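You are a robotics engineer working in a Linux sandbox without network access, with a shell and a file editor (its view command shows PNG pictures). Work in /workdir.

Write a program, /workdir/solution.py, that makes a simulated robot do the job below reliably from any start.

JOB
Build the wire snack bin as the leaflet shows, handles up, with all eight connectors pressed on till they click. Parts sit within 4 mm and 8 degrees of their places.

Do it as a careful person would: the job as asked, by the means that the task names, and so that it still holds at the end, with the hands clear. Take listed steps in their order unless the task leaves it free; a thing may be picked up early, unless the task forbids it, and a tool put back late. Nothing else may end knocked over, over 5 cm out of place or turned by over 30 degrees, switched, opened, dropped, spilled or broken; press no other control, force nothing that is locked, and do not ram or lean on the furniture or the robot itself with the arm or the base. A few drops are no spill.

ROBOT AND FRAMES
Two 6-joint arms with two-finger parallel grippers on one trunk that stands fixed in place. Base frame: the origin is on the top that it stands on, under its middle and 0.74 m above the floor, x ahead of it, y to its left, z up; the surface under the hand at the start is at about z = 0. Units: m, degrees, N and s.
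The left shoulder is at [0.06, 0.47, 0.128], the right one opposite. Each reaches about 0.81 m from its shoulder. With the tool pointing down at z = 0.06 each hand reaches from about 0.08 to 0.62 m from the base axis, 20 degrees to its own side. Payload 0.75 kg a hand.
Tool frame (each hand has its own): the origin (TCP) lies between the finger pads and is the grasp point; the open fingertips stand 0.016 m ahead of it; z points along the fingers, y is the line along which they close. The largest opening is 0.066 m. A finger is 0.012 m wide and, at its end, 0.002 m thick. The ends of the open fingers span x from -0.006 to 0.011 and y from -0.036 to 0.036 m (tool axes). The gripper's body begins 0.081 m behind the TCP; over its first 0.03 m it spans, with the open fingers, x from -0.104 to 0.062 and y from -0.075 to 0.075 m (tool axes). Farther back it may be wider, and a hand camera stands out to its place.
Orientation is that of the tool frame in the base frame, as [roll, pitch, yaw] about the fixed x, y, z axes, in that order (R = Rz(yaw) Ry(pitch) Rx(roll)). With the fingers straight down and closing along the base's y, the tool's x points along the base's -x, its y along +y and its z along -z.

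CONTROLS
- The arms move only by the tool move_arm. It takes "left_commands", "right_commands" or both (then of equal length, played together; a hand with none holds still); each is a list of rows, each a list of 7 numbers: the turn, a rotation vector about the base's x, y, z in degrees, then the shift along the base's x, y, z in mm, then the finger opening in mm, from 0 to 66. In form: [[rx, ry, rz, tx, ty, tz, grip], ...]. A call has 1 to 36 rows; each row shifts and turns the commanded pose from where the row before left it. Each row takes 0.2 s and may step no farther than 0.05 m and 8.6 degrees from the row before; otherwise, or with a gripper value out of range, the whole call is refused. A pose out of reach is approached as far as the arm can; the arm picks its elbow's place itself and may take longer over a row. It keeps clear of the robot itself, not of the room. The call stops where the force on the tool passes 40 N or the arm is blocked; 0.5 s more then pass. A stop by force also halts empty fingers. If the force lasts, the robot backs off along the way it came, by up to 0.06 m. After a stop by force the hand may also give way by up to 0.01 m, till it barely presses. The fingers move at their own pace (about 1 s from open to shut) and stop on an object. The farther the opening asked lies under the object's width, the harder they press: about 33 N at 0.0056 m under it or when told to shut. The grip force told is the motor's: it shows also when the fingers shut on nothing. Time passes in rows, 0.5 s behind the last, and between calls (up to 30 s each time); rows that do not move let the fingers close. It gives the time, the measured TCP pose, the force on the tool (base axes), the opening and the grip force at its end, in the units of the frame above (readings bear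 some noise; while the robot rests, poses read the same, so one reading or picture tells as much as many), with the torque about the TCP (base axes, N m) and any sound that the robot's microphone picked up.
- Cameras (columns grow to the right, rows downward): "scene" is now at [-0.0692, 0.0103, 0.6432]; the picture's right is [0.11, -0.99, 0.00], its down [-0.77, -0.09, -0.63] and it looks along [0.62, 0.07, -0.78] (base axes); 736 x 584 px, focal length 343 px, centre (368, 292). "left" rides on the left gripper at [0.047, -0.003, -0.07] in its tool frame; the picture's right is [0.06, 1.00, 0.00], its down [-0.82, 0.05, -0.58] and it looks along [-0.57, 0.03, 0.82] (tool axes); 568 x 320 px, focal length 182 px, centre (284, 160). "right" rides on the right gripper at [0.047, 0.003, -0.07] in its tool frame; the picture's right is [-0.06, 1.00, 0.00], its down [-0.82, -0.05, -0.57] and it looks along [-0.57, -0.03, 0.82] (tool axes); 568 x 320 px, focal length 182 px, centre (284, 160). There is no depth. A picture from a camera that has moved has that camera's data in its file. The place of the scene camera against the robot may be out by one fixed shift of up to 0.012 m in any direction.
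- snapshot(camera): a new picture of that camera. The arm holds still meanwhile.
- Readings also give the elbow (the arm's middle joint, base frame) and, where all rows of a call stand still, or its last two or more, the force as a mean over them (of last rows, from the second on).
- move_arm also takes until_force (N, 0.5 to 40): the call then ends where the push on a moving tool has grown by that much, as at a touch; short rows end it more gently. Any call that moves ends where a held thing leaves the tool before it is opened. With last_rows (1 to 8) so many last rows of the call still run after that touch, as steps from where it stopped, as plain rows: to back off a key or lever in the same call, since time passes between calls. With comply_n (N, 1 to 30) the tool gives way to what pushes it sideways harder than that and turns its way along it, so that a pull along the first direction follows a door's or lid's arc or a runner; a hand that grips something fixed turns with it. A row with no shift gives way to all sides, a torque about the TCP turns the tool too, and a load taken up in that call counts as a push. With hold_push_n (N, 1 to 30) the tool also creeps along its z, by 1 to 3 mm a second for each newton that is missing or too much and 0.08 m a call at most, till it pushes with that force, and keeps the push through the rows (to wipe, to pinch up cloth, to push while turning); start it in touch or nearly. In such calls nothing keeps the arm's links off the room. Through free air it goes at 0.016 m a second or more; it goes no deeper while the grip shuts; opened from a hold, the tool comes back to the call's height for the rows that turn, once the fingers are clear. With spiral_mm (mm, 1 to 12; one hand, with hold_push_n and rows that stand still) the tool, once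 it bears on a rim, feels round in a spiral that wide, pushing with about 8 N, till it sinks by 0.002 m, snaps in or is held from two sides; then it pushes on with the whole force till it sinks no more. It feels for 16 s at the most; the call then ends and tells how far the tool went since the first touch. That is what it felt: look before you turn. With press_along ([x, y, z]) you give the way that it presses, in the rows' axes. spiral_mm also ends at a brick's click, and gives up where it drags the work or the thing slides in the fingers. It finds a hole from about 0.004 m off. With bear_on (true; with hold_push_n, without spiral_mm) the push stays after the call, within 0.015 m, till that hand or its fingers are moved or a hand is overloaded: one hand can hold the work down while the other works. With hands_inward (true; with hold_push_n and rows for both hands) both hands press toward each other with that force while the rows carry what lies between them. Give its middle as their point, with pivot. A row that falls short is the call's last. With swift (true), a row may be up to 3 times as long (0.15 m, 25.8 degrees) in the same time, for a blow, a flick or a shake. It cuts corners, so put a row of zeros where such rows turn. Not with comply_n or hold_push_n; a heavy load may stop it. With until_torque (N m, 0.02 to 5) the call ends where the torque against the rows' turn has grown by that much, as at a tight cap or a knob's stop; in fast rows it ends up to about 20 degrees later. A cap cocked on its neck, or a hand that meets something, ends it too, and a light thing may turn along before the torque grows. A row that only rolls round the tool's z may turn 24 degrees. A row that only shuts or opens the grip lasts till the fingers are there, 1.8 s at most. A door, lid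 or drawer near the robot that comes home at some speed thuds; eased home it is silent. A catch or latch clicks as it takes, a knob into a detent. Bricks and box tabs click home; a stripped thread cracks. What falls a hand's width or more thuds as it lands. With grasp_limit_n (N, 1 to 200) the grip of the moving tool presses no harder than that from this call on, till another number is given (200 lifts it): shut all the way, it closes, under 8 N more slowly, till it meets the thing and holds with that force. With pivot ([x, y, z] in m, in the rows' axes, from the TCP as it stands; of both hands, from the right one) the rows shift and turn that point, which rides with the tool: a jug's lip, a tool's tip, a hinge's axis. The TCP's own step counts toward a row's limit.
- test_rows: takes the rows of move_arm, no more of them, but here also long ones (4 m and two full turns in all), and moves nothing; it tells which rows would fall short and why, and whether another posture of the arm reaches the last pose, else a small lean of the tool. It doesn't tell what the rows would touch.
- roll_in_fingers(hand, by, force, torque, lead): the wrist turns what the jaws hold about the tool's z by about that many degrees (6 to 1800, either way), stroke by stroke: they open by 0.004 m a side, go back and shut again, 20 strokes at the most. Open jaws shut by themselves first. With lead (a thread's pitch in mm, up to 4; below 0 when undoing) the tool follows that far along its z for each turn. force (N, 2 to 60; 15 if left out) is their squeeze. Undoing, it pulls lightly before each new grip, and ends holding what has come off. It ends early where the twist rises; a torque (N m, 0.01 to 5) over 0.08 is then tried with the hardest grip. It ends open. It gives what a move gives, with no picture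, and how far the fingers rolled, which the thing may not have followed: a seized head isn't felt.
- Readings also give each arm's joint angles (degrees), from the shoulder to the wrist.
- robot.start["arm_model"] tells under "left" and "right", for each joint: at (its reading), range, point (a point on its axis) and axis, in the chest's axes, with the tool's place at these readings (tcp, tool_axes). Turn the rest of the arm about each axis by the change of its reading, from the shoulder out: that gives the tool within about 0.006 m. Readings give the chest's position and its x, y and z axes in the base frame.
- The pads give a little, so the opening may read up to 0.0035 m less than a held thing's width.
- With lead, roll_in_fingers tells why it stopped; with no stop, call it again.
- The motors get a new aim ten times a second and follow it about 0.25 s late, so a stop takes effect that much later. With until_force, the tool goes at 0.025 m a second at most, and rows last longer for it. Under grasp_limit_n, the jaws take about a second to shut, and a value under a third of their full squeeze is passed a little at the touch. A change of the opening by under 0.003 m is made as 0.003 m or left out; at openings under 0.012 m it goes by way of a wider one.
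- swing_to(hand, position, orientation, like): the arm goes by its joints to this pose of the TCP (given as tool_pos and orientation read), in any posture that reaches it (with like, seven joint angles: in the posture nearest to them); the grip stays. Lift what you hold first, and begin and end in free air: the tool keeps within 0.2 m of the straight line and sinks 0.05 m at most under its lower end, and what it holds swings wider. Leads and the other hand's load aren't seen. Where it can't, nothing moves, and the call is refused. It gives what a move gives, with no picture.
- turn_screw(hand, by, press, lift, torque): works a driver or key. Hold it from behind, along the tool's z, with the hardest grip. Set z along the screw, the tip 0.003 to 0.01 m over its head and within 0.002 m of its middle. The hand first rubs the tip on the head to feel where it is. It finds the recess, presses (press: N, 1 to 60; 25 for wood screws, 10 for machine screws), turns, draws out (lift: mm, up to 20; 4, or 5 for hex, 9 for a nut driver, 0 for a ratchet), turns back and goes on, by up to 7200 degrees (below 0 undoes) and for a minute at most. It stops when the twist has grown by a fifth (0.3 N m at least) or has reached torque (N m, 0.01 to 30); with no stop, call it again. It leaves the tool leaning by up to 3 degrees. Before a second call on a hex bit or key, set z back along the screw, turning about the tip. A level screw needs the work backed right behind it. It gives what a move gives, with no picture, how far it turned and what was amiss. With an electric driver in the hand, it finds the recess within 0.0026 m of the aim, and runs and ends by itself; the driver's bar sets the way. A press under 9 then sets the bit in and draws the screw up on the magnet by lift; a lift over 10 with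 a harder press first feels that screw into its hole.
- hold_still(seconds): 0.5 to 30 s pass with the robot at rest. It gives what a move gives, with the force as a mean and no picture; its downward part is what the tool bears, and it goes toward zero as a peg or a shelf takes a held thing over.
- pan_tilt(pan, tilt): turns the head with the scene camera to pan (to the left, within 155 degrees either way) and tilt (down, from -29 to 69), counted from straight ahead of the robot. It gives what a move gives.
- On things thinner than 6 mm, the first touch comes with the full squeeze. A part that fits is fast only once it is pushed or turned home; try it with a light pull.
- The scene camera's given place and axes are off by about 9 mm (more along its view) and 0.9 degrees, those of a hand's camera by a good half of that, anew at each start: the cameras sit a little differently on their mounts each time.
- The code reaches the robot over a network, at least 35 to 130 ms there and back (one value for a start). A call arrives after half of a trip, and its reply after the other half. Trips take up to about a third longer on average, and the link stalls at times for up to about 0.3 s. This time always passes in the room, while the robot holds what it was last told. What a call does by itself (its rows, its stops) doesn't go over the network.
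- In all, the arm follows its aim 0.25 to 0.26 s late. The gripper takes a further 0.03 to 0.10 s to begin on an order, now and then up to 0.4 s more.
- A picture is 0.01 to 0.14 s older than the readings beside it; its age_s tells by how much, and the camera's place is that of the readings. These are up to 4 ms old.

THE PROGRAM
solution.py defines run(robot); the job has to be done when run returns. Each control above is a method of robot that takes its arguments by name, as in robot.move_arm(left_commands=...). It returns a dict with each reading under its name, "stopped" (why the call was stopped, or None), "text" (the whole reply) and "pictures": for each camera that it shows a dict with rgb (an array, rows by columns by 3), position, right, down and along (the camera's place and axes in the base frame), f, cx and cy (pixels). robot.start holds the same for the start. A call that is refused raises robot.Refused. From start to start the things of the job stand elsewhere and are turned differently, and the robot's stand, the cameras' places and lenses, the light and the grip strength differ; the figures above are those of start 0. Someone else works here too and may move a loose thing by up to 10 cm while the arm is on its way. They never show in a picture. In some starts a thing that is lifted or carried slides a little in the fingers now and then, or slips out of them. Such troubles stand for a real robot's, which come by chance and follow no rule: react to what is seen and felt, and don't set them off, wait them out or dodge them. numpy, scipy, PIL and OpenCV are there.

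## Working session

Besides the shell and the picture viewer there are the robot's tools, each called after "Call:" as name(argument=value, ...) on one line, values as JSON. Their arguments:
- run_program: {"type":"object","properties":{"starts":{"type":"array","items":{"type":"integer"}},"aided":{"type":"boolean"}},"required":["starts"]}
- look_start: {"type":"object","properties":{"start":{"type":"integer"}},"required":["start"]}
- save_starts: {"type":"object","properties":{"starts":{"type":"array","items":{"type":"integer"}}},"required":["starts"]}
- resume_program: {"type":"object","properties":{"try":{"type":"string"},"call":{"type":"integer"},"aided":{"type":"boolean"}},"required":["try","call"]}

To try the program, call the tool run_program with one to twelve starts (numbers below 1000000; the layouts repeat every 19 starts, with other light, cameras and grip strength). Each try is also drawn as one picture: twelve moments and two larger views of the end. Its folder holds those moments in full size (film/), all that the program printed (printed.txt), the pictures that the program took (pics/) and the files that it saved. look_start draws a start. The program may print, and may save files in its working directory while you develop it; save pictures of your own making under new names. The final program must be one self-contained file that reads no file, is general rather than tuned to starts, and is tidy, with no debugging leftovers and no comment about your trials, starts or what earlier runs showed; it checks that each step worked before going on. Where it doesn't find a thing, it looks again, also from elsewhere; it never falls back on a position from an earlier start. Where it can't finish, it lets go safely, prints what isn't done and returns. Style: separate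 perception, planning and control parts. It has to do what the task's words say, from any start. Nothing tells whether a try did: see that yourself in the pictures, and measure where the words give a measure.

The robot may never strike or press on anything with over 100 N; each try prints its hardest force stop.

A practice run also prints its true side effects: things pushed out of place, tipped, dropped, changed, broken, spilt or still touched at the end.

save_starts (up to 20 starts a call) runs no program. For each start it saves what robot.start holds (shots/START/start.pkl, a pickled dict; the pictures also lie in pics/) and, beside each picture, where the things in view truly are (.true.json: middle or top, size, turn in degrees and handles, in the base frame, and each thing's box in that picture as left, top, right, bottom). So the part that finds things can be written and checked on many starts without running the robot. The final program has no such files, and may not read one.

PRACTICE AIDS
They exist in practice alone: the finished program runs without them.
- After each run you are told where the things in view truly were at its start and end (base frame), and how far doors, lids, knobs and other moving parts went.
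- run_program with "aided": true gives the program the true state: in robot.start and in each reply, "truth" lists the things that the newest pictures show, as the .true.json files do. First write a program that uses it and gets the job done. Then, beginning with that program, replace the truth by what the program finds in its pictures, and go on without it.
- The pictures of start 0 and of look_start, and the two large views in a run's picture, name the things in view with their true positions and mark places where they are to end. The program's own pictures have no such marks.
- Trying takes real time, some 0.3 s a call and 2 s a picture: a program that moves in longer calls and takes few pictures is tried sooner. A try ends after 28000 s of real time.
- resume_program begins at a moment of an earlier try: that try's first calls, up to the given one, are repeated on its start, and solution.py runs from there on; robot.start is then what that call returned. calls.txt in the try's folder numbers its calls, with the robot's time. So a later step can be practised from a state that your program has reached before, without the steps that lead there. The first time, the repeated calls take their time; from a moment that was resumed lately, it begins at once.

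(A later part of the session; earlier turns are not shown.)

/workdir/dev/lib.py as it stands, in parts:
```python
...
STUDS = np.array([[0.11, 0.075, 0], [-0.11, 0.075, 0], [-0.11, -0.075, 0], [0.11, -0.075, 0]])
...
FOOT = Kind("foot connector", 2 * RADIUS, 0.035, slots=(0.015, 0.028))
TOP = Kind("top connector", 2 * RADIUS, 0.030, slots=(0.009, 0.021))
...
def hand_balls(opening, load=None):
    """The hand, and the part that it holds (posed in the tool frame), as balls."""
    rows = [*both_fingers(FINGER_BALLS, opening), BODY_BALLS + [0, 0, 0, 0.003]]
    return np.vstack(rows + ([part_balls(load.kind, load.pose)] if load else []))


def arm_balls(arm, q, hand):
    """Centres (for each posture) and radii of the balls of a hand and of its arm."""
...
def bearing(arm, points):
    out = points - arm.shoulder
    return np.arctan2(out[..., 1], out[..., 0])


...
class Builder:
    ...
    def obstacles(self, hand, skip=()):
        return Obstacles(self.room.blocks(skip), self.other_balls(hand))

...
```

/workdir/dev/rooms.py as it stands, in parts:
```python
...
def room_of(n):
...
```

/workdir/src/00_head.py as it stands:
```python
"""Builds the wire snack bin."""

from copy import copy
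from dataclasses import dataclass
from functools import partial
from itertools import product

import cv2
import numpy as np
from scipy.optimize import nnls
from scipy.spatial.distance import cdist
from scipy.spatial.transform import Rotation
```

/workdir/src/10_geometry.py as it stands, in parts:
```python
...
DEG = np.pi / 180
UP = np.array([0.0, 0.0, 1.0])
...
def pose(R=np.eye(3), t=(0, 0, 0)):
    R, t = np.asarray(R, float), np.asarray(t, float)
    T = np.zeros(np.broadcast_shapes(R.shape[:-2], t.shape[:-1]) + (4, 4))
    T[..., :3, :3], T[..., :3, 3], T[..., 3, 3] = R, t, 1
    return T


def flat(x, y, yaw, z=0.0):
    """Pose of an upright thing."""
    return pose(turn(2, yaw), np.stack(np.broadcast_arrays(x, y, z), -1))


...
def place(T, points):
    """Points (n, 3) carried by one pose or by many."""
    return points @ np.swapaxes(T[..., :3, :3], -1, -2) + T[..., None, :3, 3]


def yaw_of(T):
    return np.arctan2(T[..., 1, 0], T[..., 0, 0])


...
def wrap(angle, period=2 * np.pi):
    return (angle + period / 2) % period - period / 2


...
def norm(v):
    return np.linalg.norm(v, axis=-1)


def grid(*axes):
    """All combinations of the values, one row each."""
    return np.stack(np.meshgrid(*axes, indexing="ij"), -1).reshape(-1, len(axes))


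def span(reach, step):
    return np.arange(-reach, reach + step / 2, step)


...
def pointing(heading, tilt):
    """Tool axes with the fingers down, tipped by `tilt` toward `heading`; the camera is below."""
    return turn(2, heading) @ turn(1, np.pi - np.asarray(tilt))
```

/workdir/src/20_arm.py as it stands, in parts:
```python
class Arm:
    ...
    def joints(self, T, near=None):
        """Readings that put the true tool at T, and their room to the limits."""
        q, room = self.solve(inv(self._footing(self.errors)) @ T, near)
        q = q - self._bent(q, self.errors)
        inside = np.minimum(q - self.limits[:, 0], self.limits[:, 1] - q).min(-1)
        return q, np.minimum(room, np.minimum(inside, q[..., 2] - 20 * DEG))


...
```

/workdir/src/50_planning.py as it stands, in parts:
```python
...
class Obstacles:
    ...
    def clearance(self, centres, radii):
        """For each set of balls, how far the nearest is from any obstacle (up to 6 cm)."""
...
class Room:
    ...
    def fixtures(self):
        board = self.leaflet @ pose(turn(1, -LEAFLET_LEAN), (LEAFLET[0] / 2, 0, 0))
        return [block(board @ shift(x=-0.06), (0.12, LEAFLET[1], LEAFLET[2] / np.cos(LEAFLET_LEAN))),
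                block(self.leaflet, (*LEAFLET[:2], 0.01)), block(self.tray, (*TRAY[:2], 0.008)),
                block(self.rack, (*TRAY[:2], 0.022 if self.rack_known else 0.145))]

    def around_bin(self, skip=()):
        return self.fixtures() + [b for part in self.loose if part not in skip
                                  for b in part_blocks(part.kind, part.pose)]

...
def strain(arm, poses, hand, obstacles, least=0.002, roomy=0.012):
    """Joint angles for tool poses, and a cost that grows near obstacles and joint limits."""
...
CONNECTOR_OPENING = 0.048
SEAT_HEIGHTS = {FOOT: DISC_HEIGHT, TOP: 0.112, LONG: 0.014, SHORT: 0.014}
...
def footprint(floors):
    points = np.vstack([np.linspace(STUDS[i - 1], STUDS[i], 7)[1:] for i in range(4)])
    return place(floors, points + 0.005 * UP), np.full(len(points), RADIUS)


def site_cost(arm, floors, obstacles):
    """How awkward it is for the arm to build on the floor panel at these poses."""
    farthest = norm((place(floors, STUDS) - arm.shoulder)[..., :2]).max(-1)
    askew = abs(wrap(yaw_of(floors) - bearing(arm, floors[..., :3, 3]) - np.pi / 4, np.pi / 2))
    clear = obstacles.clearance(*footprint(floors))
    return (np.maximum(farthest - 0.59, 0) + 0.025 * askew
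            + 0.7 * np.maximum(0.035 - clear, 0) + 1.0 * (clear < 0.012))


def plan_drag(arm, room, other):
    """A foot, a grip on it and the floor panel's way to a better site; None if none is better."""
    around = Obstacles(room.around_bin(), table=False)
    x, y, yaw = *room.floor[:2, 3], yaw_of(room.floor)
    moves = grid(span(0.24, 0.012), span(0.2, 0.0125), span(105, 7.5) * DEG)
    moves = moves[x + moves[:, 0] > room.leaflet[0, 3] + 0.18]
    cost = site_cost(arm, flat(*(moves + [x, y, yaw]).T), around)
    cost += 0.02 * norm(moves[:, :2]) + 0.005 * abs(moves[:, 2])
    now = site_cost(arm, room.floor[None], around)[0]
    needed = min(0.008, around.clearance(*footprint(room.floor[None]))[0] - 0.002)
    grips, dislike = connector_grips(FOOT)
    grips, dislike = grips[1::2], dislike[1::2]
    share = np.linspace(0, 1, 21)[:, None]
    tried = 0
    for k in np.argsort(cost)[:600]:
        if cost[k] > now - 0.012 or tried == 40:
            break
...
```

```bash
cd /workdir; cat src/60_control.py src/70_job.py; cat dev/wrap.py dev/util.py dev/build.sh dev/expb.py dev/rooms.py
```

```text
# ---------------------------------------------------------------------------
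# Control
# ---------------------------------------------------------------------------


class Trouble(Exception):
    """A step did not work out."""


class Hand:
    """Moves one arm to true poses, making up for the play that friction gives its joints."""

    PLAY = np.array([0.11, 1.15, 0.36, 0.17, 0.25, 0.15]) * DEG
    DOUBT = np.array([0.06, 0.5, 0.17, 0.15, 0.13, 0.1]) * DEG  # of a step that turns a joint back
    STIFFNESS = np.array([5.0, 6.0, 5.0, 2.3, 2.3, 1.0]) / DEG  # N m / rad

    def __init__(self, robot, side):
        self.robot, self.side = robot, side
        self.arm = Arm(robot.start, side)
        self.opening = WIDEST
        self.load = None  # the part in the fingers, posed in the tool frame
        self.clicked = False
        self._note(robot.start)
        self.aim = self.q.copy()
        self.slack = np.zeros(6)  # the way in which each joint was last driven

    def _note(self, reply):
        self.q = self.arm.read_joints(reply)
        self.read_pose = self.arm.read_tool(reply)
        self.width = reply[self.side + "_width"]
        self.force = np.array(reply[self.side + "_ft_force"])
        self.clicked |= "click" in reply.get("text", "")

    @property
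    def tool(self):
        return self.arm.tool(self.q)

    @property
    def balls(self):
        return hand_balls(self.width, self.load)

    def send(self, aims, **options):
        """Runs the motors' aim through these joint angles; says whether nothing stopped it."""
        chain = [self.aim]
        for aim in aims:
            step = gap(*self.arm.chain(np.array([chain[-1], aim]))[0])
            count = 1 + int(max(norm(step[:3]) / (6.5 * DEG), norm(step[3:]) / 0.035,
                                abs(aim - chain[-1]).max() / (6 * DEG)))
            chain.extend(np.linspace(chain[-1], aim, count + 1)[1:])
        for first in range(0, len(chain) - 1, 36):
            part = np.array(chain[first:first + 37])
            poses = self.arm.chain(part)[0]
            steps = gap(poses[:-1], poses[1:])
            rows = np.c_[steps[:, :3] / DEG, steps[:, 3:] * 1000,
                         np.full(len(steps), self.opening * 1000)]
            reply = self.robot.move_arm(**{self.side + "_commands": rows.tolist()}, **options)
            self._note(reply)
            self.aim = part[-1]
            if "commanded pose is now the measured one" in reply["text"] or reply["stopped"]:
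                self.aim, self.slack = self.q.copy(), np.zeros(6)
                return False
        return True

    def follow(self, path, **options):
        """Leads the joints through these readings."""
        sag = self.aim - self.q - self.slack * self.PLAY
        aims, last = [], self.q
        for q in path:
            slack = np.where(abs(q - last) > 0.01 * DEG, np.sign(q - last), self.slack)
            if (slack != self.slack).any() and abs(q - last).max() > 2 * DEG:
                aims.append(last + sag + slack * self.PLAY)
            aims.append(q + sag + slack * self.PLAY)
            last, self.slack = q, slack
        return self.send(aims, **options)

    def glide(self, target, step=0.01, **options):
        """Moves the tool along a straight line."""
        way = gap(self.tool, target)
        count = 1 + int(max(norm(way[3:]) / step, norm(way[:3]) / (4 * DEG)))
        poses = nudged(self.tool, np.outer(np.arange(1, count + 1) / count, way))
        path, room = self.arm.joints(poses, self.q)
        if room[-1] < min(-2 * DEG, room[0]):
            raise Trouble("a straight move leads out of reach")
        return self.follow(path, **options)

    def miss(self, target, point):
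        """The turn to the target pose, and the shift that this means for a point on the tool."""
        way = gap(self.tool, target)
        return np.r_[way[:3], way[3:] + np.cross(way[:3], point - self.tool[:3, 3])]

    def nudge(self, target, point, weights):
        """One small step toward a pose; it turns a joint back only where that pays."""
        slope = weights[:, None] * self.arm.jacobian(self.q, point)
        wish = weights * self.miss(target, point)
        doubts = (norm(slope.T) * self.DOUBT) ** 2
        best, step = np.inf, None
        for signs in product((1, -1), repeat=6):
            sizes, rest = nnls(slope * signs, wish)
            cost = rest ** 2 + doubts[(signs != self.slack) & (sizes > 0)].sum()
            if cost < best:
                best, step = cost, sizes * signs
        return self.follow([self.q + step])

    def push(self, force, point):
        """Shifts the motors' aim so that the force on a tool that is held up grows by this much."""
        torque = self.arm.jacobian(self.q, point)[3:].T @ -force
        return self.send([self.aim + torque / self.STIFFNESS])

    def grip(self, opening):
        self.opening = opening
        self.send([self.aim])
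# ---------------------------------------------------------------------------
# The job
# ---------------------------------------------------------------------------

FINE_WEIGHTS = np.array([0.05, 0.05, 0.04, 1, 1, 0.4])


class Builder:
    """The left hand fits every part; the right hand passes it the panels and watches."""

    def __init__(self, robot):
        self.robot, self.room = robot, Room()
        self.left, self.right = Hand(robot, "left"), Hand(robot, "right")
        self.eyes = Eyes(robot, (self.left, self.right), self.room)

    # -- getting about

    def other_balls(self, hand):
        other = self.right if hand is self.left else self.left
        return arm_balls(other.arm, other.q, other.balls)

    def obstacles(self, hand, skip=()):
        return Obstacles(self.room.blocks(skip), self.other_balls(hand))

    def travel(self, hand, q, margin=0.025):
        for leeway_left in margin, margin / 2:
            vias = route(hand.arm, hand.q, q, hand.balls, self.obstacles(hand), leeway_left)
            if vias:
                break
        else:
            raise Trouble("no free way for the %s arm" % hand.side)
        if not hand.follow([q for via in vias for q in (via, via)]):
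            raise Trouble("the %s arm was stopped on its way" % hand.side)

    def reach(self, hand, T):
        q, room = hand.arm.joints(T)
        if room < 0:
            raise Trouble("out of the %s arm's reach" % hand.side)
        self.travel(hand, q)

    def park(self, hand):
        if abs(hand.q - PARKED).max() > 5 * DEG:
            self.travel(hand, PARKED)

    def settle(self, hand, target, point, drops, weights=FINE_WEIGHTS):
        """Comes down on a pose through these heights over it, as downward steps end most exactly."""
        for drop in drops:
            hand.nudge(shift(z=drop) @ target, point + drop * UP, weights)

    # -- looking around

    def survey(self):
        for hand in self.left, self.right:
            lifts = hand.q - np.outer(np.arange(0, 40, 2), [0, DEG, 0, 0, 0, 0])
            high = lifts[np.argmax(hand.arm.tool(lifts)[:, 2, 3] > 0.33)]
            hand.follow([high, high, np.r_[0, high[1:]], PARKED])
        self.look_over_table()
        for hand in self.right, self.left:
            self.calibrate(hand)
            self.park(hand)
        self.look_over_table()
        self.find_connectors()

    def look_over_table(self):
        for head in None, (0, 52), (15, 45), (-15, 45):
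            if head:
                self.robot.pan_tilt(pan=head[0], tilt=head[1])
            view = self.eyes.snap("scene")
            if self.eyes.sight_floor(view) & self.eyes.sight_fixtures(view):
                return
        raise Trouble("the floor panel, the trays or the leaflet are not to be seen")

    def look(self, hand, target, distances, steepness, taken, rolls=(0,)):
        """A picture of the target from a posture unlike those taken before."""
        q = fresh_view(hand.arm, target, distances, steepness, hand.balls, self.obstacles(hand),
                       taken, rolls)
        if q is None:
            raise Trouble("no place to look from")
        taken.append(q)
        self.travel(hand, q, 0.04)
        return self.eyes.snap(hand.side)

    def calibrate(self, hand):
        taken, good = [], 0
        for _ in range(12):
            view = self.look(hand, self.room.floor[:3, 3], (0.2, 0.26, 0.32), (38, 90), taken,
                             (0, -70 * DEG, 70 * DEG) if good > 1 else (0,))
            self.eyes.sight_fingers(view)
            good += self.eyes.sight_floor(view, rough=good < 3)
            if good == 6:
                return
        raise Trouble("the %s camera does not make out the floor panel" % hand.side)

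    def find_connectors(self):
        room, views, taken = self.room, [], []
        self.left.grip(WIDEST)
        for x, y in (0.03, 0), (-0.14, 0), (-0.05, 0), (-0.1, -0.1), (-0.1, 0.1), (0.05, 0):
            views.append(self.look(self.left, room.tray[:3, 3] + [x, y, 0], (0.22, 0.28), (40, 62),
                                   taken))
            if len(views) > 2:
                self.eyes.sight_connectors(views)
                if sum(bool(part.kind.slots) for part in room.loose) == 8 - len(
                        room.fitted(FOOT) + room.fitted(TOP)):
                    return

    # -- connectors

    def take(self, hand, target, opening):
        """From its waiting pose the hand moves in on a part and shuts."""
        if hand.opening != opening:
            hand.grip(opening)
        hand.glide(target @ shift(z=-0.025))
        if not hand.glide(shift(z=0.005) @ target, until_force=15):
            raise Trouble("the %s hand met something on its way in" % hand.side)
        self.settle(hand, target, target[:3, 3], (0.002, 0))
        hand.grip(0)

    def fetch_connector(self, kind, seat):
        """Takes a loose connector up; gives the turn about its axis that it is to have on the seat."""
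        hand, room = self.left, self.room
        for _ in range(4):
            parts = [part for part in room.loose if part.kind is kind]
            plan = parts and plan_connector(hand.arm, parts, room.floor @ seat, room,
                                            self.other_balls(hand))
            if plan:
                part, grip, spin = plan
                planned = part.pose
                self.reach(hand, planned @ grip @ BACKED)
            if not plan or not self.eyes.sight_connector(self.eyes.snap(hand.side), part):
                self.find_connectors()
            elif abs(gap(planned, part.pose) / np.repeat([5 * DEG, 0.004], 3)).max() < 1:
                break
        else:
            raise Trouble("no %s can be gripped" % kind.name)
        self.take(hand, part.pose @ grip, CONNECTOR_OPENING)
        if abs(hand.width - 0.034) > 0.004:
            raise Trouble("the grip missed the %s" % kind.name)
        room.loose.remove(part)
        hand.load = Part(kind, inv(hand.tool) @ part.pose)
        hand.load.pose[1, 3] = 0
        hand.glide(shift(z=0.05) @ hand.tool)
        return spin

    def sink(self, hand, seat, engaged, weights=FINE_WEIGHTS):
        """Lowers the held part onto its seat; gives the free force reading and the height left."""
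        target, point = seat @ inv(hand.load.pose), seat[:3, 3]
        hand.glide(shift(z=engaged + 0.016) @ target)
        self.settle(hand, target, point, engaged + np.array([0.012, 0.009, 0.006]), weights)
        free = hand.force
        for _ in range(24):
            now = hand.tool @ hand.load.pose
            height = now[2, 3] - point[2]
            if hand.force[2] - free[2] > 7 or height < -0.004:
                break
            if height > engaged:
                off = norm((now[:3, 3] - point)[:2]) > 0.0007 and height < engaged + 0.004
                self.settle(hand, target, point, [height - (0.0005 if off else 0.0025)], weights)
            else:
                hand.nudge(shift(z=-0.003) @ hand.tool, now[:3, 3], weights * [1, 1, 1, 1, 1, 2.5])
        return free, height

    def press(self, hand, point, free):
        """Raises a straight downward push till a click is heard, and eases off again."""
        start = hand.aim
        for level in 12, 17, 22, 26, 29, 31, 32:
            if hand.clicked:
                break
            missing = level * UP - (hand.force - free)
            if not hand.push(np.clip(missing * [0.6, 0.6, 0.9], -7, 7), point):
                return hand.clicked
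        hand.send([start])
        return hand.clicked

    def let_go(self, hand, opening):
        hand.grip(opening)
        hand.load = None
        hand.glide(hand.tool @ BACKED)

    def fit_connector(self, kind, corner):
        hand, room = self.left, self.room
        seat = connector_seat(kind, corner)
        seat = seat @ self.fetch_connector(kind, seat)
        self.reach(hand, shift(z=0.05) @ room.floor @ seat @ inv(hand.load.pose))
        view = self.eyes.snap(hand.side)
        self.eyes.sight_floor(view)
        self.eyes.sight_held_connector(view)
        hand.clicked = False
        free, height = self.sink(hand, room.floor @ seat, STUD_HEIGHT - DISC_HEIGHT)
        self.press(hand, (room.floor @ seat)[:3, 3], free)
        self.let_go(hand, CONNECTOR_OPENING)
        room.built[kind, corner] = Part(kind, connector_seat(kind, corner))

    def drag_floor(self):
        """Slides the floor panel, by a fitted foot, to where the left hand reaches all of it."""
        hand, room = self.left, self.room
        for _ in range(3):
            plan = plan_drag(hand.arm, room, self.other_balls(hand))
            if not plan:
                return
            corner, grip, way = plan
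            grip = room.built[FOOT, corner].pose @ grip
            self.reach(hand, room.floor @ grip @ BACKED)
            self.eyes.sight_floor(self.eyes.snap(hand.side))
            self.take(hand, room.floor @ grip, CONNECTOR_OPENING)
            grip = inv(room.floor) @ hand.tool
            for leg in np.array_split(way[1:], 4):
                hand.follow(hand.arm.joints(shift(z=0.001) @ leg @ grip, hand.q)[0])
            room.floor = levelled(hand.tool @ inv(grip))
            self.let_go(hand, CONNECTOR_OPENING)
            self.find_floor(moved=True)

    def find_floor(self, moved=False):
        taken, good = [], 0
        self.left.grip(WIDEST)
        for _ in range(5):
            view = self.look(self.left, self.room.floor[:3, 3], (0.18, 0.24), (40, 90), taken)
            good += self.eyes.sight_floor(view, moved and not good)
            if good == 2:
                return
        raise Trouble("the floor panel is not to be seen")

    def fit_feet(self):
        room = self.room
        for _ in range(4):
            bare = [corner for corner in range(4) if corner not in room.fitted(FOOT)]
            away = norm(place(room.floor, STUDS[bare]) - self.left.arm.shoulder)
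            self.fit_connector(FOOT, bare[away.argmin()])
            if len(bare) == 4:
                self.drag_floor()
import pickle as _pk, time as _time, traceback as _tb
np.set_printoptions(precision=2, suppress=True, linewidth=200)
def g6(A,B): return gap(A,B)/np.r_[[DEG]*3,[.001]*3]
class Spy:
    def __init__(s, robot):
        s.r=robot; s.start=robot.start; s.Refused=robot.Refused; s.n=0; s.t0=_time.time(); s.log=[]; s.limit=globals().get('LIMIT',2400)
        s.last=robot.start; s.seen={}; s.pics=0; s.sounds=[]
        _pk.dump({k:v for k,v in robot.start.items()},open('start.pkl','wb'))
    def __reduce__(s): return (_get_spy,())
    def __getattr__(s, name):
        f=getattr(s.r,name)
        def call(**kw):
            if _time.time()-s.t0>s.limit: raise SystemExit('wall clock')
            r=f(**kw); s.n+=1
            if 'left_tool_pos' in r: s.last=r
            if name=='snapshot': s.pics+=1; s.truth=r.get('truth',[])
            extra=[l for l in r['text'].split('\n') if not l.startswith(('time','left_','right_','chest','head pan','left joints','right joints','stops so far'))]
            if extra and name!='snapshot': say('   !',s.n,' | '.join(extra)[:230])
            s.log.append((s.n,name,kw,{k:v for k,v in r.items() if k!='pictures'}))
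            return r
        return call
    def note(s,tag,**kw): s.log.append((s.n,'note',tag,_pk.loads(_pk.dumps(kw))))
def _get_spy(): return SPY
def say(*a): print(*a,file=TRACE,flush=True)
def checkpoint(b,tag): _pk.dump(b,open(f'ck_{SPY.n}.pkl','wb')); say('checkpoint',tag,SPY.n)
def _spy_on():
    g=globals(); m0=g['match']; v0=View.__init__
    def init(s,*a): v0(s,*a); s.index=SPY.pics; s.call=SPY.n
    View.__init__=init
    def match(views,shape,*a,**k):
        r=m0(views,shape,*a,**k)
        for v in views:
            M=carried(r.pose,shape((v.eye-r.pose[:3,3])@r.pose[:3,:3])); uv=v.project(M[:,:3])[0]
            SPY.log.append((SPY.n,'match',v.index,dict(uv=uv[v.shows(uv)].astype('float32'),share=r.share,count=r.count,pose=r.pose,camera=v.camera,by=_tb.extract_stack(limit=2)[0].name)))
        return r
    g['match']=match
    p0=Eyes.posed
    def posed(s,v):
        r=p0(s,v); SPY.log.append((SPY.n,'view',v.index,dict(camera=v.camera,name=v.name,q={k:h.q for k,h in s.hands.items()},tool={k:h.tool for k,h in s.hands.items()},mount={k:h.arm.mount() for k,h in s.hands.items()},width={k:h.width for k,h in s.hands.items()},load={k:h.load and (h.load.kind.name,h.load.pose.copy()) for k,h in s.hands.items()},floor=s.room.floor))); return r
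    Eyes.posed=posed
    def trace(cls,name):
        f=getattr(cls,name)
        def w(s,*a,**k):
            before=s.room.floor; loads={n:h.load and h.load.pose.copy() for n,h in s.hands.items()}; parts=[(p,p.pose.copy()) for p in a if isinstance(p,Part)]
            r=f(s,*a,**k); o=[]
            if name=='sight_floor' and before is not None: o=[g6(before,s.room.floor)[2:5],'cost %.0f n %d'%(s.calibration.cost,len(s.calibration.stands))]
            if 'held' in name: o=[g6(loads[n],h.load.pose) for n,h in s.hands.items() if h.load]
            o+=[g6(T,p.pose) for p,T in parts]
            say('  ',SPY.n,name,*['%s#%d'%(v.name,v.index) for v in a if isinstance(v,View)],r if isinstance(r,(bool,np.bool_,type(None))) else '',*o); return r
        setattr(cls,name,w)
    for n in dir(Eyes):
        if n.startswith('sight_'): trace(Eyes,n)
    def step(name):
        f=getattr(Builder,name)
        def w(s,*a,**k):
            say(SPY.n,name,*[getattr(x,'name',getattr(x,'side',x)) for x in a if isinstance(x,(Kind,Hand,int,str,np.integer))],'wall %.0f cpu %.0f'%(_time.time()-SPY.t0,_time.process_time()))
            old=s.__dict__.get('_ref')
            if name in('sink',): s._ref=a[1]; Hand._watch=(a[0],a[1])
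            try: return f(s,*a,**k)
            except Trouble as e: say('   TROUBLE in',name,e); raise
            finally:
                if name in('let_go',): Hand._watch=None
        setattr(Builder,name,w)
    for n,f in list(vars(Builder).items()):
        if callable(f) and not n.startswith('_') and n not in('other_balls','obstacles','travel','reach','settle','look','park'): step(n)
    Hand._watch=None; n0=Hand._note
    def _note(s,r):
        n0(s,r)
        if Hand._watch and Hand._watch[0] is s and s.load: say('     ',SPY.n,g6(Hand._watch[1],s.tool@s.load.pose),'F',s.force,'w %.1f'%(s.width*1000))
    Hand._note=_note
_run=run
def run(robot):
    global SPY,TRACE
    TRACE=open('trace.txt','w'); SPY=Spy(robot); c0=_time.process_time(); _spy_on()
    try: _run(SPY)
    except BaseException: print(_tb.format_exc()[-900:]); say(_tb.format_exc())
    finally:
        _pk.dump(SPY.log,open('log.pkl','wb')); print('calls',SPY.n,'pics',SPY.pics,'wall %.0f cpu %.0f'%(_time.time()-SPY.t0,_time.process_time()-c0))
import sys,json,pickle,glob,time; sys.path.insert(0,'/workdir/dev')
from lib import *
from tile import tile
np.set_printoptions(precision=2,suppress=True,linewidth=200)
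def pic(path):
    d=json.load(open(path[:-4]+'.json')); d['rgb']=cv2.imread(path)[...,::-1].copy(); return d
def draw(v,pts,s=2,img=None,col=(0,255,0),r=6):
    if img is None: img=cv2.resize(v.rgb.astype('uint8'),None,fx=s,fy=s,interpolation=cv2.INTER_CUBIC)
    uv,z=v.project(np.asarray(pts)[:,:3])
    for u in (uv[z>0.01]+.5)*s-.5:
        if abs(u).max()<1e4: cv2.circle(img,(int(round(u[0]*8)),int(round(u[1]*8))),r,col,-1,cv2.LINE_AA,3)
    return img
def shp(v,shape,T): return carried(T,shape((v.eye-T[:3,3])@T[:3,:3]))
def things(n): return json.load(open(f'/workdir/shots/{n}/pics/000_scene.true.json'))['things']
def g6(A,B): return gap(A,B)/np.r_[[DEG]*3,[.001]*3]
def runlog(run):
    """log entries; snapshots get the path of their picture"""
    d=f'/workdir/runs/{run}'; L=pickle.load(open(d+'/log.pkl','rb')); files=sorted((f for f in glob.glob(d+'/pics/*.png') if '/000_' not in f),key=lambda f:int(f.split('/')[-1].split('_')[0])); i=0; last=None
    for e in L:
        if e[1]=='snapshot': last=e[3]['file']=files[i] if i<len(files) else None; i+=1
        if e[1]=='note': e[3]['file']=last
    return L
def notes(L,tag): return [e[3] for e in L if e[1]=='note' and e[2]==tag]
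#!/bin/bash
# build.sh            -> final solution.py
# build.sh dev/x.py   -> solution.py with the dev wrapper and an experiment
cd /workdir
python - "$@" <<'P'
import sys,glob
parts=[open(f).read().strip('\n') for f in sorted(glob.glob('src/*.py'))]
lib='\n\n\n'.join(parts)+'\n'
open('dev/lib.py','w').write(lib)
if sys.argv[1:]==['lib']: sys.exit()
if sys.argv[1:]: lib+='\n\n'+'\n\n'.join(open(f).read() for f in sys.argv[1:]+['dev/wrap.py'])
open('solution.py','w').write(lib)
P
LIMIT=1200
def run(robot):
    b=Builder(robot); b.survey(); checkpoint(b,'survey')
    for p in b.room.loose: say(p.kind.name,p.pose[:3,3]*1000,round(yaw_of(p.pose)/DEG))
    try: b.fit_feet()
    finally: checkpoint(b,'feet')
    b.park(b.left)
    b.eyes.sight_floor(b.eyes.snap('scene'))
    taken=[]
    for i in range(5): b.look(b.right,b.room.rack[:3,3]+[0,0,.07],(.2,.26),(25,70),taken)
    b.park(b.right); checkpoint(b,'end')
import sys; sys.path.insert(0,'/workdir/dev')
from util import *
KINDS={'foot connector':FOOT,'top connector':TOP,'long wire panel':LONG,'short wire panel':SHORT}
def room_of(n):
    st=pickle.load(open(f'/workdir/shots/{n}/start.pkl','rb')); R=Room(); v=View(st['pictures']['scene'],'scene')
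    e=Eyes(None,[],R); e.sight_fixtures(v)
    for t in things(n):
        T=flat(*t['centre'][:2],t['yaw']*DEG,t['foot_top_z'][0]); Q=T@flat(0,0,-np.pi/2)
        if t['name'] in KINDS: R.loose.append(Part(KINDS[t['name']],T))
        if 'floor' in t['name']: R.floor=T
        if 'leaf' in t['name']: R.leaflet=Q
        if t['name']=='connector tray': R.tray=Q
        if t['name']=='panel tray': R.rack=Q
    return R,Arm(st,'left'),Arm(st,'right')
if __name__=='__main__':
  for n in range(19):
    R,A,B=room_of(n); other=arm_balls(B,PARKED,hand_balls(.066)); t0=time.time()
    c=int(norm(place(R.floor,STUDS)-A.shoulder).argmin()); R.built[FOOT,c]=Part(FOOT,connector_seat(FOOT,c)); o=[]
    for i in range(3):
        p=plan_drag(A,R,other)
        if not p: break
        o.append(np.round(g6(R.floor,p[2][-1])[2:5])); R.floor=p[2][-1]
    t1=time.time(); tl=[]
    for c in range(4):
        p=plan_connector(A,[x for x in R.loose if x.kind is FOOT],R.floor@connector_seat(FOOT,c),R,other); tl.append(p and round(180-lean_of(p[1])/DEG))
    print(n,*o,'site',R.floor[:2,3],round(yaw_of(R.floor)/DEG),'far %.3f'%norm((place(R.floor,STUDS)-A.shoulder)[:,:2]).max(),tl,'%.1f %.1f'%(t1-t0,time.time()-t1))
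```

```bash
cd /workdir; dev/build.sh lib; timeout 500 python dev/rooms.py
```

```text
0 [ -7. -96. 113.] site [0.42 0.18] -176 far 0.596 [20, 20, 20, 20] 1.6 3.0
1 [-38. -96.  50.] site [0.41 0.16] 88 far 0.594 [20, 20, 20, 20] 1.3 3.0
2 [  7. -48. 100.] site [0.44 0.17] -179 far 0.615 [20, 20, 20, 20] 1.4 3.0
3 [-82. -72.  63.] site [0.46 0.18] -90 far 0.620 [20, 20, 20, 20] 1.5 2.8
4 [ 15. -96.  25.] site [0.45 0.03] -91 far 0.726 [52, 20, 20, 28] 1.3 1.6
5 [-15. -72.  38.] site [0.43 0.17] 4 far 0.605 [20, 20, 20, 20] 1.6 2.9
6 [  -8. -144.   75.] site [0.37 0.15] 90 far 0.581 [20, 20, 20, 20] 1.4 3.3
7 [-52. -96.  25.] site [0.41 0.18] -87 far 0.589 [20, 20, 20, 20] 1.4 3.0
8 [-60. -72.  38.] site [0.42 0.12] 88 far 0.631 [20, 36, None, 20] 1.4 2.2
9 [-60. -84.  25.] site [0.4  0.16] -87 far 0.589 [20, 20, 20, 20] 1.2 2.8
10 [ -15. -144.   75.] site [0.46 0.05] 81 far 0.713 [20, 20, 44, 20] 1.4 1.7
11 [ -7. -60.  38.] site [0.42 0.18] 3 far 0.599 [20, 20, 20, 20] 1.5 2.9
12 [  15. -120.   50.] site [0.41 0.13] -89 far 0.622 [20, 20, 20, 20] 1.4 2.7
13 [-22. -72. 100.] site [0.42 0.18] -176 far 0.595 [20, 20, 20, 20] 1.4 2.9
14 [ 15. -96.  25.] site [0.38 0.14] 91 far 0.597 [20, 20, 20, 20] 1.2 2.8
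15 [-38. -96.  38.] site [0.39 0.13] 86 far 0.607 [20, 28, None, 20] 1.1 2.1
16 [ 68. -72.  38.] site [0.41 0.17] -90 far 0.596 [20, 20, 20, 20] 1.3 2.6
17 [ 22. -72. 100.] site [0.42 0.17] 88 far 0.592 [20, 20, 20, 20] 1.3 2.7
18 [ -7. -96.  13.] site [0.43 0.16] 2 far 0.614 [20, 20, 20, 20] 1.5 2.6
```

View /workdir/start0/pics/000_scene.png

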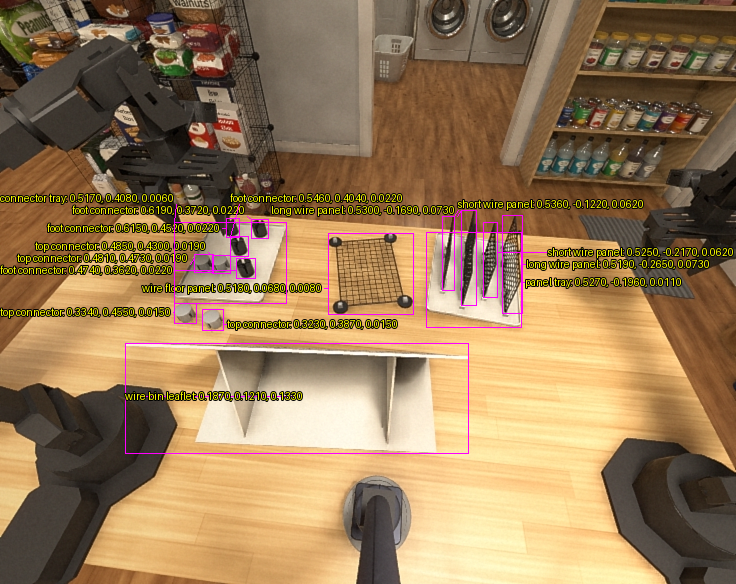

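```bash
cd /workdir; cat > /tmp/t1.py <<'E'
import sys; sys.path.insert(0,'/workdir/dev')
from rooms import *
for n in range(19):
    R,A,B=room_of(n)
    print(n,'leaf',R.leaflet[:2,3],round(yaw_of(R.leaflet)/DEG),'tray',R.tray[:2,3],round(yaw_of(R.tray)/DEG),'rack',R.rack[:2,3],round(yaw_of(R.rack)/DEG),'floor',R.floor[:2,3],round(yaw_of(R.floor)/DEG),[tuple(np.round(p.pose[:2,3],2).tolist()) for p in R.loose if p.pose[2,3]<.002 and p.kind.slots])
E
python /tmp/t1.py
```

```text
0 leaf [0.19 0.12] 4 tray [0.52 0.41] 2 rack [ 0.53 -0.2 ] -7 floor [0.52 0.07] -168 [(0.32, 0.39), (0.33, 0.46)]
1 leaf [0.19 0.09] -3 tray [0.52 0.42] 3 rack [ 0.49 -0.22] -7 floor [0.51 0.11] 126 [(0.32, 0.38), (0.34, 0.46)]
2 leaf [0.19 0.05] 1 tray [0.51 0.39] 0 rack [ 0.5  -0.23] -19 floor [0.48 0.07] 174 [(0.33, 0.37), (0.32, 0.44)]
3 leaf [0.23 0.03] -5 tray [0.57 0.44] 0 rack [ 0.54 -0.17] -15 floor [0.53 0.12] -8 [(0.38, 0.49), (0.39, 0.4)]
4 leaf [ 0.25 -0.08] 2 tray [0.55 0.28] 0 rack [ 0.55 -0.3 ] 7 floor [0.55 0.  ] -106 [(0.38, 0.34)]
5 leaf [0.17 0.12] 0 tray [0.52 0.39] 1 rack [ 0.53 -0.19] -4 floor [0.5  0.13] 19 [(0.35, 0.38)]
6 leaf [0.18 0.02] 6 tray [0.52 0.39] -4 rack [ 0.47 -0.22] -4 floor [0.52 0.07] 98 [(0.34, 0.46), (0.32, 0.37)]
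7 leaf [0.2 0.1] 10 tray [0.51 0.43] 0 rack [ 0.51 -0.13] 5 floor [0.51 0.15] -34 [(0.35, 0.49), (0.32, 0.43)]
8 leaf [0.21 0.12] -2 tray [0.51 0.38] 0 rack [ 0.52 -0.22] -2 floor [0.49 0.09] 148 [(0.33, 0.48), (0.33, 0.38)]
9 leaf [0.2 0. ] 3 tray [0.52 0.43] 8 rack [ 0.53 -0.21] 1 floor [0.48 0.14] -27 [(0.33, 0.44), (0.32, 0.35)]
10 leaf [ 0.21 -0.09] -15 tray [0.57 0.29] -2 rack [ 0.54 -0.33] -24 floor [ 0.61 -0.03] 96 [(0.39, 0.29), (0.38, 0.39)]
11 leaf [0.19 0.04] 6 tray [0.51 0.39] 0 rack [ 0.49 -0.2 ] 13 floor [0.48 0.14] 10 [(0.33, 0.34), (0.33, 0.46)]
12 leaf [0.2  0.07] 2 tray [0.51 0.39] 0 rack [ 0.55 -0.23] 1 floor [0.53 0.08] -104 [(0.33, 0.43), (0.32, 0.36)]
13 leaf [0.18 0.  ] 5 tray [0.53 0.42] 4 rack [ 0.51 -0.21] 7 floor [0.49 0.08] -153 [(0.34, 0.4), (0.32, 0.47)]
14 leaf [0.18 0.07] 2 tray [0.51 0.39] 0 rack [ 0.47 -0.23] -22 floor [0.48 0.11] 76 [(0.34, 0.41)]
15 leaf [0.18 0.14] -7 tray [0.51 0.39] 0 rack [ 0.49 -0.22] -14 floor [0.49 0.09] 124 [(0.35, 0.38)]
16 leaf [0.18 0.1 ] -4 tray [0.52 0.43] -1 rack [ 0.48 -0.18] -5 floor [0.48 0.13] -158 [(0.32, 0.38), (0.33, 0.46)]
17 leaf [0.2  0.02] -5 tray [0.52 0.42] -1 rack [ 0.52 -0.23] -10 floor [0.49 0.07] 65 [(0.34, 0.44)]
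18 leaf [0.18 0.12] -5 tray [0.51 0.39] 0 rack [ 0.49 -0.19] 13 floor [0.52 0.15] 9 [(0.34, 0.35), (0.33, 0.42)]
```

```bash
cd /workdir; python - <<'E'
s=open('src/50_planning.py').read()
s=s.replace('''def site_cost(arm, floors, obstacles):''','''def site_cost(arm, floors, room):''')
s=s.replace('''    clear = obstacles.clearance(*footprint(floors))
    return (np.maximum(farthest - 0.59, 0) + 0.025 * askew
            + 0.7 * np.maximum(0.035 - clear, 0) + 1.0 * (clear < 0.012))''','''    clear, from_board = (Obstacles(blocks, table=False).clearance(*footprint(floors))
                         for blocks in (room.around_bin(), room.fixtures()[:1]))
    return (np.maximum(farthest - 0.59, 0) + 0.025 * askew + 1.2 * np.maximum(0.04 - from_board, 0)
            + 0.5 * np.maximum(0.03 - clear, 0) + 1.0 * (clear < 0.012))''')
s=s.replace("flat(*(moves + [x, y, yaw]).T), around)","flat(*(moves + [x, y, yaw]).T), room)").replace("site_cost(arm, room.floor[None], around)","site_cost(arm, room.floor[None], room)")
open('src/50_planning.py','w').write(s)
E
dev/build.sh dev/expb.py; timeout 500 python dev/rooms.py
```

```text
0 [ -7. -72. 113.] site [0.45 0.18] -176 far 0.615 [20, 20, 20, 20] 1.6 2.5
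1 [-38. -84.  50.] site [0.42 0.16] 88 far 0.602 [20, 20, 20, 20] 1.3 2.5
2 [-82. -60.  63.] site [0.42 0.13] 92 far 0.630 [20, 20, 20, 20] 1.4 2.5
3 [-82. -60.  63.] site [0.47 0.18] -90 far 0.630 [20, 20, 20, 20] 1.4 2.5
4 [ 15. -72.  25.] site [0.48 0.03] -91 far 0.741 [52, 20, 20, 28] 1.3 1.4
5 [-15. -60.  38.] site [0.44 0.17] 4 far 0.615 [20, 20, 20, 20] 1.4 2.6
6 [  -8. -120.   63.] site [0.4  0.14] 90 far 0.607 [20, 20, 20, 20] 1.4 3.1
7 [-52. -84.  25.] site [0.43 0.18] -87 far 0.598 [20, 20, 20, 20] 1.8 2.9
8 [-60. -60.  50.] site [0.43 0.14] 88 far 0.631 [20, 28, 52, 20] 1.6 2.3
9 [-60. -60.  25.] site [0.42 0.16] -87 far 0.606 [20, 20, 20, 20] 1.4 2.7
10 [  -8. -120.   75.] site [0.49 0.05] 88 far 0.733 [20, 28, 52, 20] 1.5 1.6
11 [ -7. -48.  38.] site [0.44 0.18] 3 far 0.609 [20, 20, 20, 20] 1.8 2.7
12 [ 15. -96.  50.] site [0.44 0.13] -89 far 0.639 [28, 20, 20, 20] 1.5 2.7
13 [-22. -72. 113.] site [0.42 0.19] -176 far 0.588 [20, 20, 20, 20] 1.6 3.1
14 [ 15. -72.  25.] site [0.41 0.14] 91 far 0.614 [20, 20, 20, 20] 1.2 2.7
15 [-38. -72.  38.] site [0.42 0.13] 86 far 0.623 [20, 36, None, 20] 1.8 2.0
16 [ 68. -60.  50.] site [0.43 0.18] -90 far 0.596 [20, 20, 20, 20] 1.7 3.1
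17 [ 22. -48. 100.] site [0.44 0.17] 88 far 0.610 [20, 20, 20, 20] 1.7 2.8
18 [ -7. -72.  13.] site [0.45 0.16] 2 far 0.633 [20, 20, 20, 28] 1.7 2.6
```

```bash
cd /workdir; cat > /tmp/t1.py <<'E'
import sys; sys.path.insert(0,'/workdir/dev')
from rooms import *
for n,site in (15,(.42,.13,86)),(8,(.43,.14,88)),(0,(.45,.18,4)):
    R,A,B=room_of(n); R.floor=flat(site[0],site[1],site[2]*DEG)
    st=place(R.floor,STUDS); c=norm(st-A.shoulder).argmax(); print(n,st[c])
    for tilt in 12,20,28,36,44,52:
        T=pose(pointing(bearing(A,st[c]),tilt*DEG),st[c]+[0,0,.032]); q,room=A.joints(T)
        C,r=arm_balls(A,q,hand_balls(.042))
        cl=Obstacles(R.fixtures()[:1],table=False).clearance(C[:,None],r[:,None])
        print(tilt,q/DEG,'room %.0f'%(room/DEG),cl[-7:]*1000,C[-2:].round(3).tolist())
E
python /tmp/t1.py; ls runs/007_start8/film | head -20
```

```text
15 [0.49 0.02 0.  ]
12 [-46.83  56.36  36.8    0.    74.83   0.  ] room 14 [ 41.28  60.    60.    60.    60.   -14.74 -32.63] [[0.138, 0.388, 0.174], [0.196, 0.326, 0.209]]
20 [-46.83  47.89  54.57   0.    57.54   0.  ] room 22 [ 48.05  60.    60.    60.    60.    -9.56 -27.88] [[0.132, 0.394, 0.191], [0.186, 0.336, 0.238]]
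28 [-46.83  42.61  66.78   0.    42.61   0.  ] room 27 [ 49.48  60.    60.    60.    60.    -5.58 -26.88] [[0.128, 0.398, 0.2], [0.179, 0.344, 0.254]]
36 [-46.83  39.11  76.39   0.    28.5   -0.  ] room 19 [ 50.06  60.    60.    60.    60.    -2.64 -27.05] [[0.125, 0.401, 0.206], [0.173, 0.35, 0.264]]
44 [-46.83  37.04  84.17   0.    14.79  -0.  ] room 5 [ 51.31  60.    60.    60.    60.    -0.81 -27.46] [[0.123, 0.404, 0.209], [0.17, 0.353, 0.27]]
52 [-46.83  36.29  90.39   0.     1.33   0.  ] room -9 [ 51.94  60.    60.    60.    60.    -0.11 -27.61] [[0.122, 0.404, 0.211], [0.168, 0.355, 0.272]]
8 [0.5  0.03 0.  ]
12 [-45.09  56.68  36.22  -0.    75.09   0.  ] room 13 [ 34.55  60.    60.    60.    60.     8.14 -36.46] [[0.14, 0.39, 0.174], [0.2, 0.329, 0.208]]
20 [-45.09  48.09  54.22  -0.    57.69   0.  ] room 22 [ 42.25  60.    60.    60.    60.    13.69 -30.3 ] [[0.134, 0.395, 0.19], [0.19, 0.339, 0.237]]
28 [-45.09  42.78  66.51   0.    42.72  -0.  ] room 27 [ 44.27  60.    60.    60.    60.    17.95 -25.42] [[0.13, 0.4, 0.2], [0.182, 0.347, 0.254]]
36 [-45.09  39.26  76.15  -0.    28.59   0.  ] room 19 [ 45.66  60.    60.    60.    60.    21.08 -21.53] [[0.127, 0.403, 0.206], [0.177, 0.353, 0.264]]
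44 [-45.09  37.18  83.95  -0.    14.87   0.  ] room 5 [ 47.47  60.    60.    60.    60.    23.05 -18.98] [[0.125, 0.405, 0.209], [0.173, 0.356, 0.27]]
52 [-45.09  36.42  90.18  -0.     1.4    0.  ] room -9 [ 48.31  56.49  60.    60.    60.    23.79 -18.  ] [[0.124, 0.406, 0.211], [0.172, 0.358, 0.272]]
0 [0.56 0.11 0.  ]
12 [-35.29  54.14  41.1    0.    72.76  -0.  ] room 16 [60.   60.   60.   60.   60.   31.73 25.95] [[0.151, 0.406, 0.179], [0.219, 0.358, 0.217]]
20 [-35.29  46.45  57.27   0.    56.28  -0.  ] room 24 [60.   60.   60.   60.   60.   36.67 32.45] [[0.144, 0.41, 0.193], [0.208, 0.366, 0.242]]
28 [-35.29  41.44  68.95   0.    41.61  -0.  ] room 29 [60.   60.   60.   60.   60.   40.53 36.  ] [[0.14, 0.414, 0.202], [0.199, 0.372, 0.258]]
36 [-35.29  38.08  78.28   0.    27.63  -0.  ] room 18 [60.   60.   60.   60.   60.   43.38 38.19] [[0.136, 0.417, 0.208], [0.193, 0.376, 0.267]]
44 [-35.29  36.12  85.89   0.    13.99  -0.  ] room 4 [60.   60.   60.   60.   60.   45.15 39.44] [[0.134, 0.418, 0.211], [0.189, 0.379, 0.273]]
52 [-35.29  35.44  92.01   0.     0.55  -0.  ] room -9 [60.   60.   60.   60.   60.   45.77 39.87] [[0.133, 0.419, 0.212], [0.187, 0.38, 0.275]]
00_0s.png
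01_17s.png
02_29s.png
03_45s.png
04_63s.png
05_78s.png
06_96s.png
07_115s.png
08_144s.png
09_170s.png
10_190s.png
11_216s.png
```

```bash
cd /workdir; python - <<'E'
s=open('src/50_planning.py').read()
a=s.index('def site_cost'); b=s.index('def plan_drag')
s=s[:a]+'''def awkwardness(arm, room):
    """A function that tells, for points on the table, how hard it is to fit connectors there."""
    xs, ys = np.arange(0.26, 0.76, 0.015), np.arange(-0.2, 0.42, 0.015)
    points = grid(xs, ys, 0)[:, None]
    swing, tilt = grid(span(30, 30) * DEG, np.array([20, 28, 36, 44, 52]) * DEG).T
    axes = pointing(bearing(arm, points) + swing, tilt)
    costs = [strain(arm, pose(axes, points + (SEAT_HEIGHTS[kind] + kind.height) * UP),
                    hand_balls(CONNECTOR_OPENING), Obstacles(room.fixtures()), roomy=0.02)[1]
             for kind in (FOOT, TOP)]
    cost = np.minimum((np.max(costs, 0) + abs(tilt / DEG - 18) / 20).min(1), 12)
    table = RegularGridInterpolator((xs, ys), cost.reshape(len(xs), -1), bounds_error=False,
                                    fill_value=12)
    return lambda spots: table(spots[..., :2])


def site_cost(arm, floors, room):
    """How awkward it is for the arm to build on the floor panel at these poses."""
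    studs = place(floors, STUDS)
    askew = abs(wrap(yaw_of(floors) - bearing(arm, floors[..., :3, 3]) - np.pi / 4, np.pi / 2))
    clear = Obstacles(room.around_bin(), table=False).clearance(*footprint(floors))
    return (0.03 * awkwardness(arm, room)(studs).sum(-1) + 0.025 * askew
            + 0.3 * np.maximum(norm(studs - arm.shoulder).max(-1) - 0.6, 0)
            + 0.7 * np.maximum(0.03 - clear, 0) + 1.0 * (clear < 0.012))


'''+s[b:]
s=s.replace('''    now = site_cost(arm, room.floor[None], room)[0]
''','''    now = cost[norm(moves).argmin()]
''')
s=s.replace('''    moves = moves[x + moves[:, 0] > room.leaflet[0, 3] + 0.18]
''','''    moves = moves[x + moves[:, 0] > min(room.leaflet[0, 3] + 0.18, x - 0.001)]
''')
s=s.replace("span(0.24, 0.012), span(0.2, 0.0125)","span(0.18, 0.012), span(0.2, 0.0125)")
open('src/50_planning.py','w').write(s)
s=open('src/00_head.py').read()
s=s.replace("from scipy.optimize","from scipy.interpolate import RegularGridInterpolator\nfrom scipy.optimize")
open('src/00_head.py','w').write(s)
E
dev/build.sh dev/expb.py; timeout 500 python dev/rooms.py
```

```text
0 [ -7. -72. 113.] site [0.45 0.18] -176 far 0.615 [20, 20, 20, 20] 2.6 2.9
1 [-38. -84.  50.] site [0.42 0.16] 88 far 0.602 [20, 20, 20, 20] 2.2 2.4
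2 [  7. -36.  88.] site [0.45 0.15] -179 far 0.632 [20, 20, 20, 20] 2.3 2.5
3 [-82. -72.  63.] site [0.46 0.18] -90 far 0.620 [20, 20, 20, 20] 2.2 2.6
4 [-75. -60.  63.] site [0.49 0.06] 179 far 0.724 [20, 44, 28, 20] 2.2 1.5
5 [-15. -60.  25.] site [0.44 0.16] 4 far 0.623 [20, 20, 20, 20] 2.3 2.6
6 [  -8. -120.   63.] site [0.4  0.14] 90 far 0.607 [20, 20, 20, 20] 2.1 2.6
7 [-52. -84.  13.] site [0.43 0.17] -87 far 0.606 [20, 20, 20, 20] 2.3 2.8
8 [ 30. -24.  75.] site [0.47 0.16] 178 far 0.646 [20, 36, 20, 20] 2.5 2.4
9 [-60. -72.  13.] site [0.41 0.15] -87 far 0.606 [20, 20, 20, 20] 2.0 2.6
10 [ -15. -144.   75.] site [0.46 0.05] 81 far 0.713 [20, 20, 44, 20] 2.0 1.5
11 [ -7. -48.  25.] site [0.44 0.16] 3 far 0.616 [20, 20, 20, 20] 2.1 2.6
12 [ 15. -96.  50.] site [0.44 0.13] -89 far 0.639 [28, 20, 20, 20] 2.2 2.3
13 [-22. -72. 100.] site [0.42 0.18] -176 far 0.595 [20, 20, 20, 20] 2.1 2.7
14 [ 15. -84.  13.] site [0.4  0.12] 91 far 0.614 [20, 20, 20, 20] 2.2 2.8
15 [ 53. -36.  75.] site [0.45 0.17] 176 far 0.629 [20, 36, 20, 20] 2.4 2.3
16 [ 68. -60.  38.] site [0.43 0.17] -90 far 0.604 [20, 20, 20, 20] 2.4 2.7
17 [ 22. -60.  88.] site [0.43 0.16] 88 far 0.610 [20, 20, 20, 20] 1.9 2.5
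18 [ -7. -72.  13.] site [0.45 0.16] 2 far 0.633 [20, 20, 20, 28] 2.3 2.4
```

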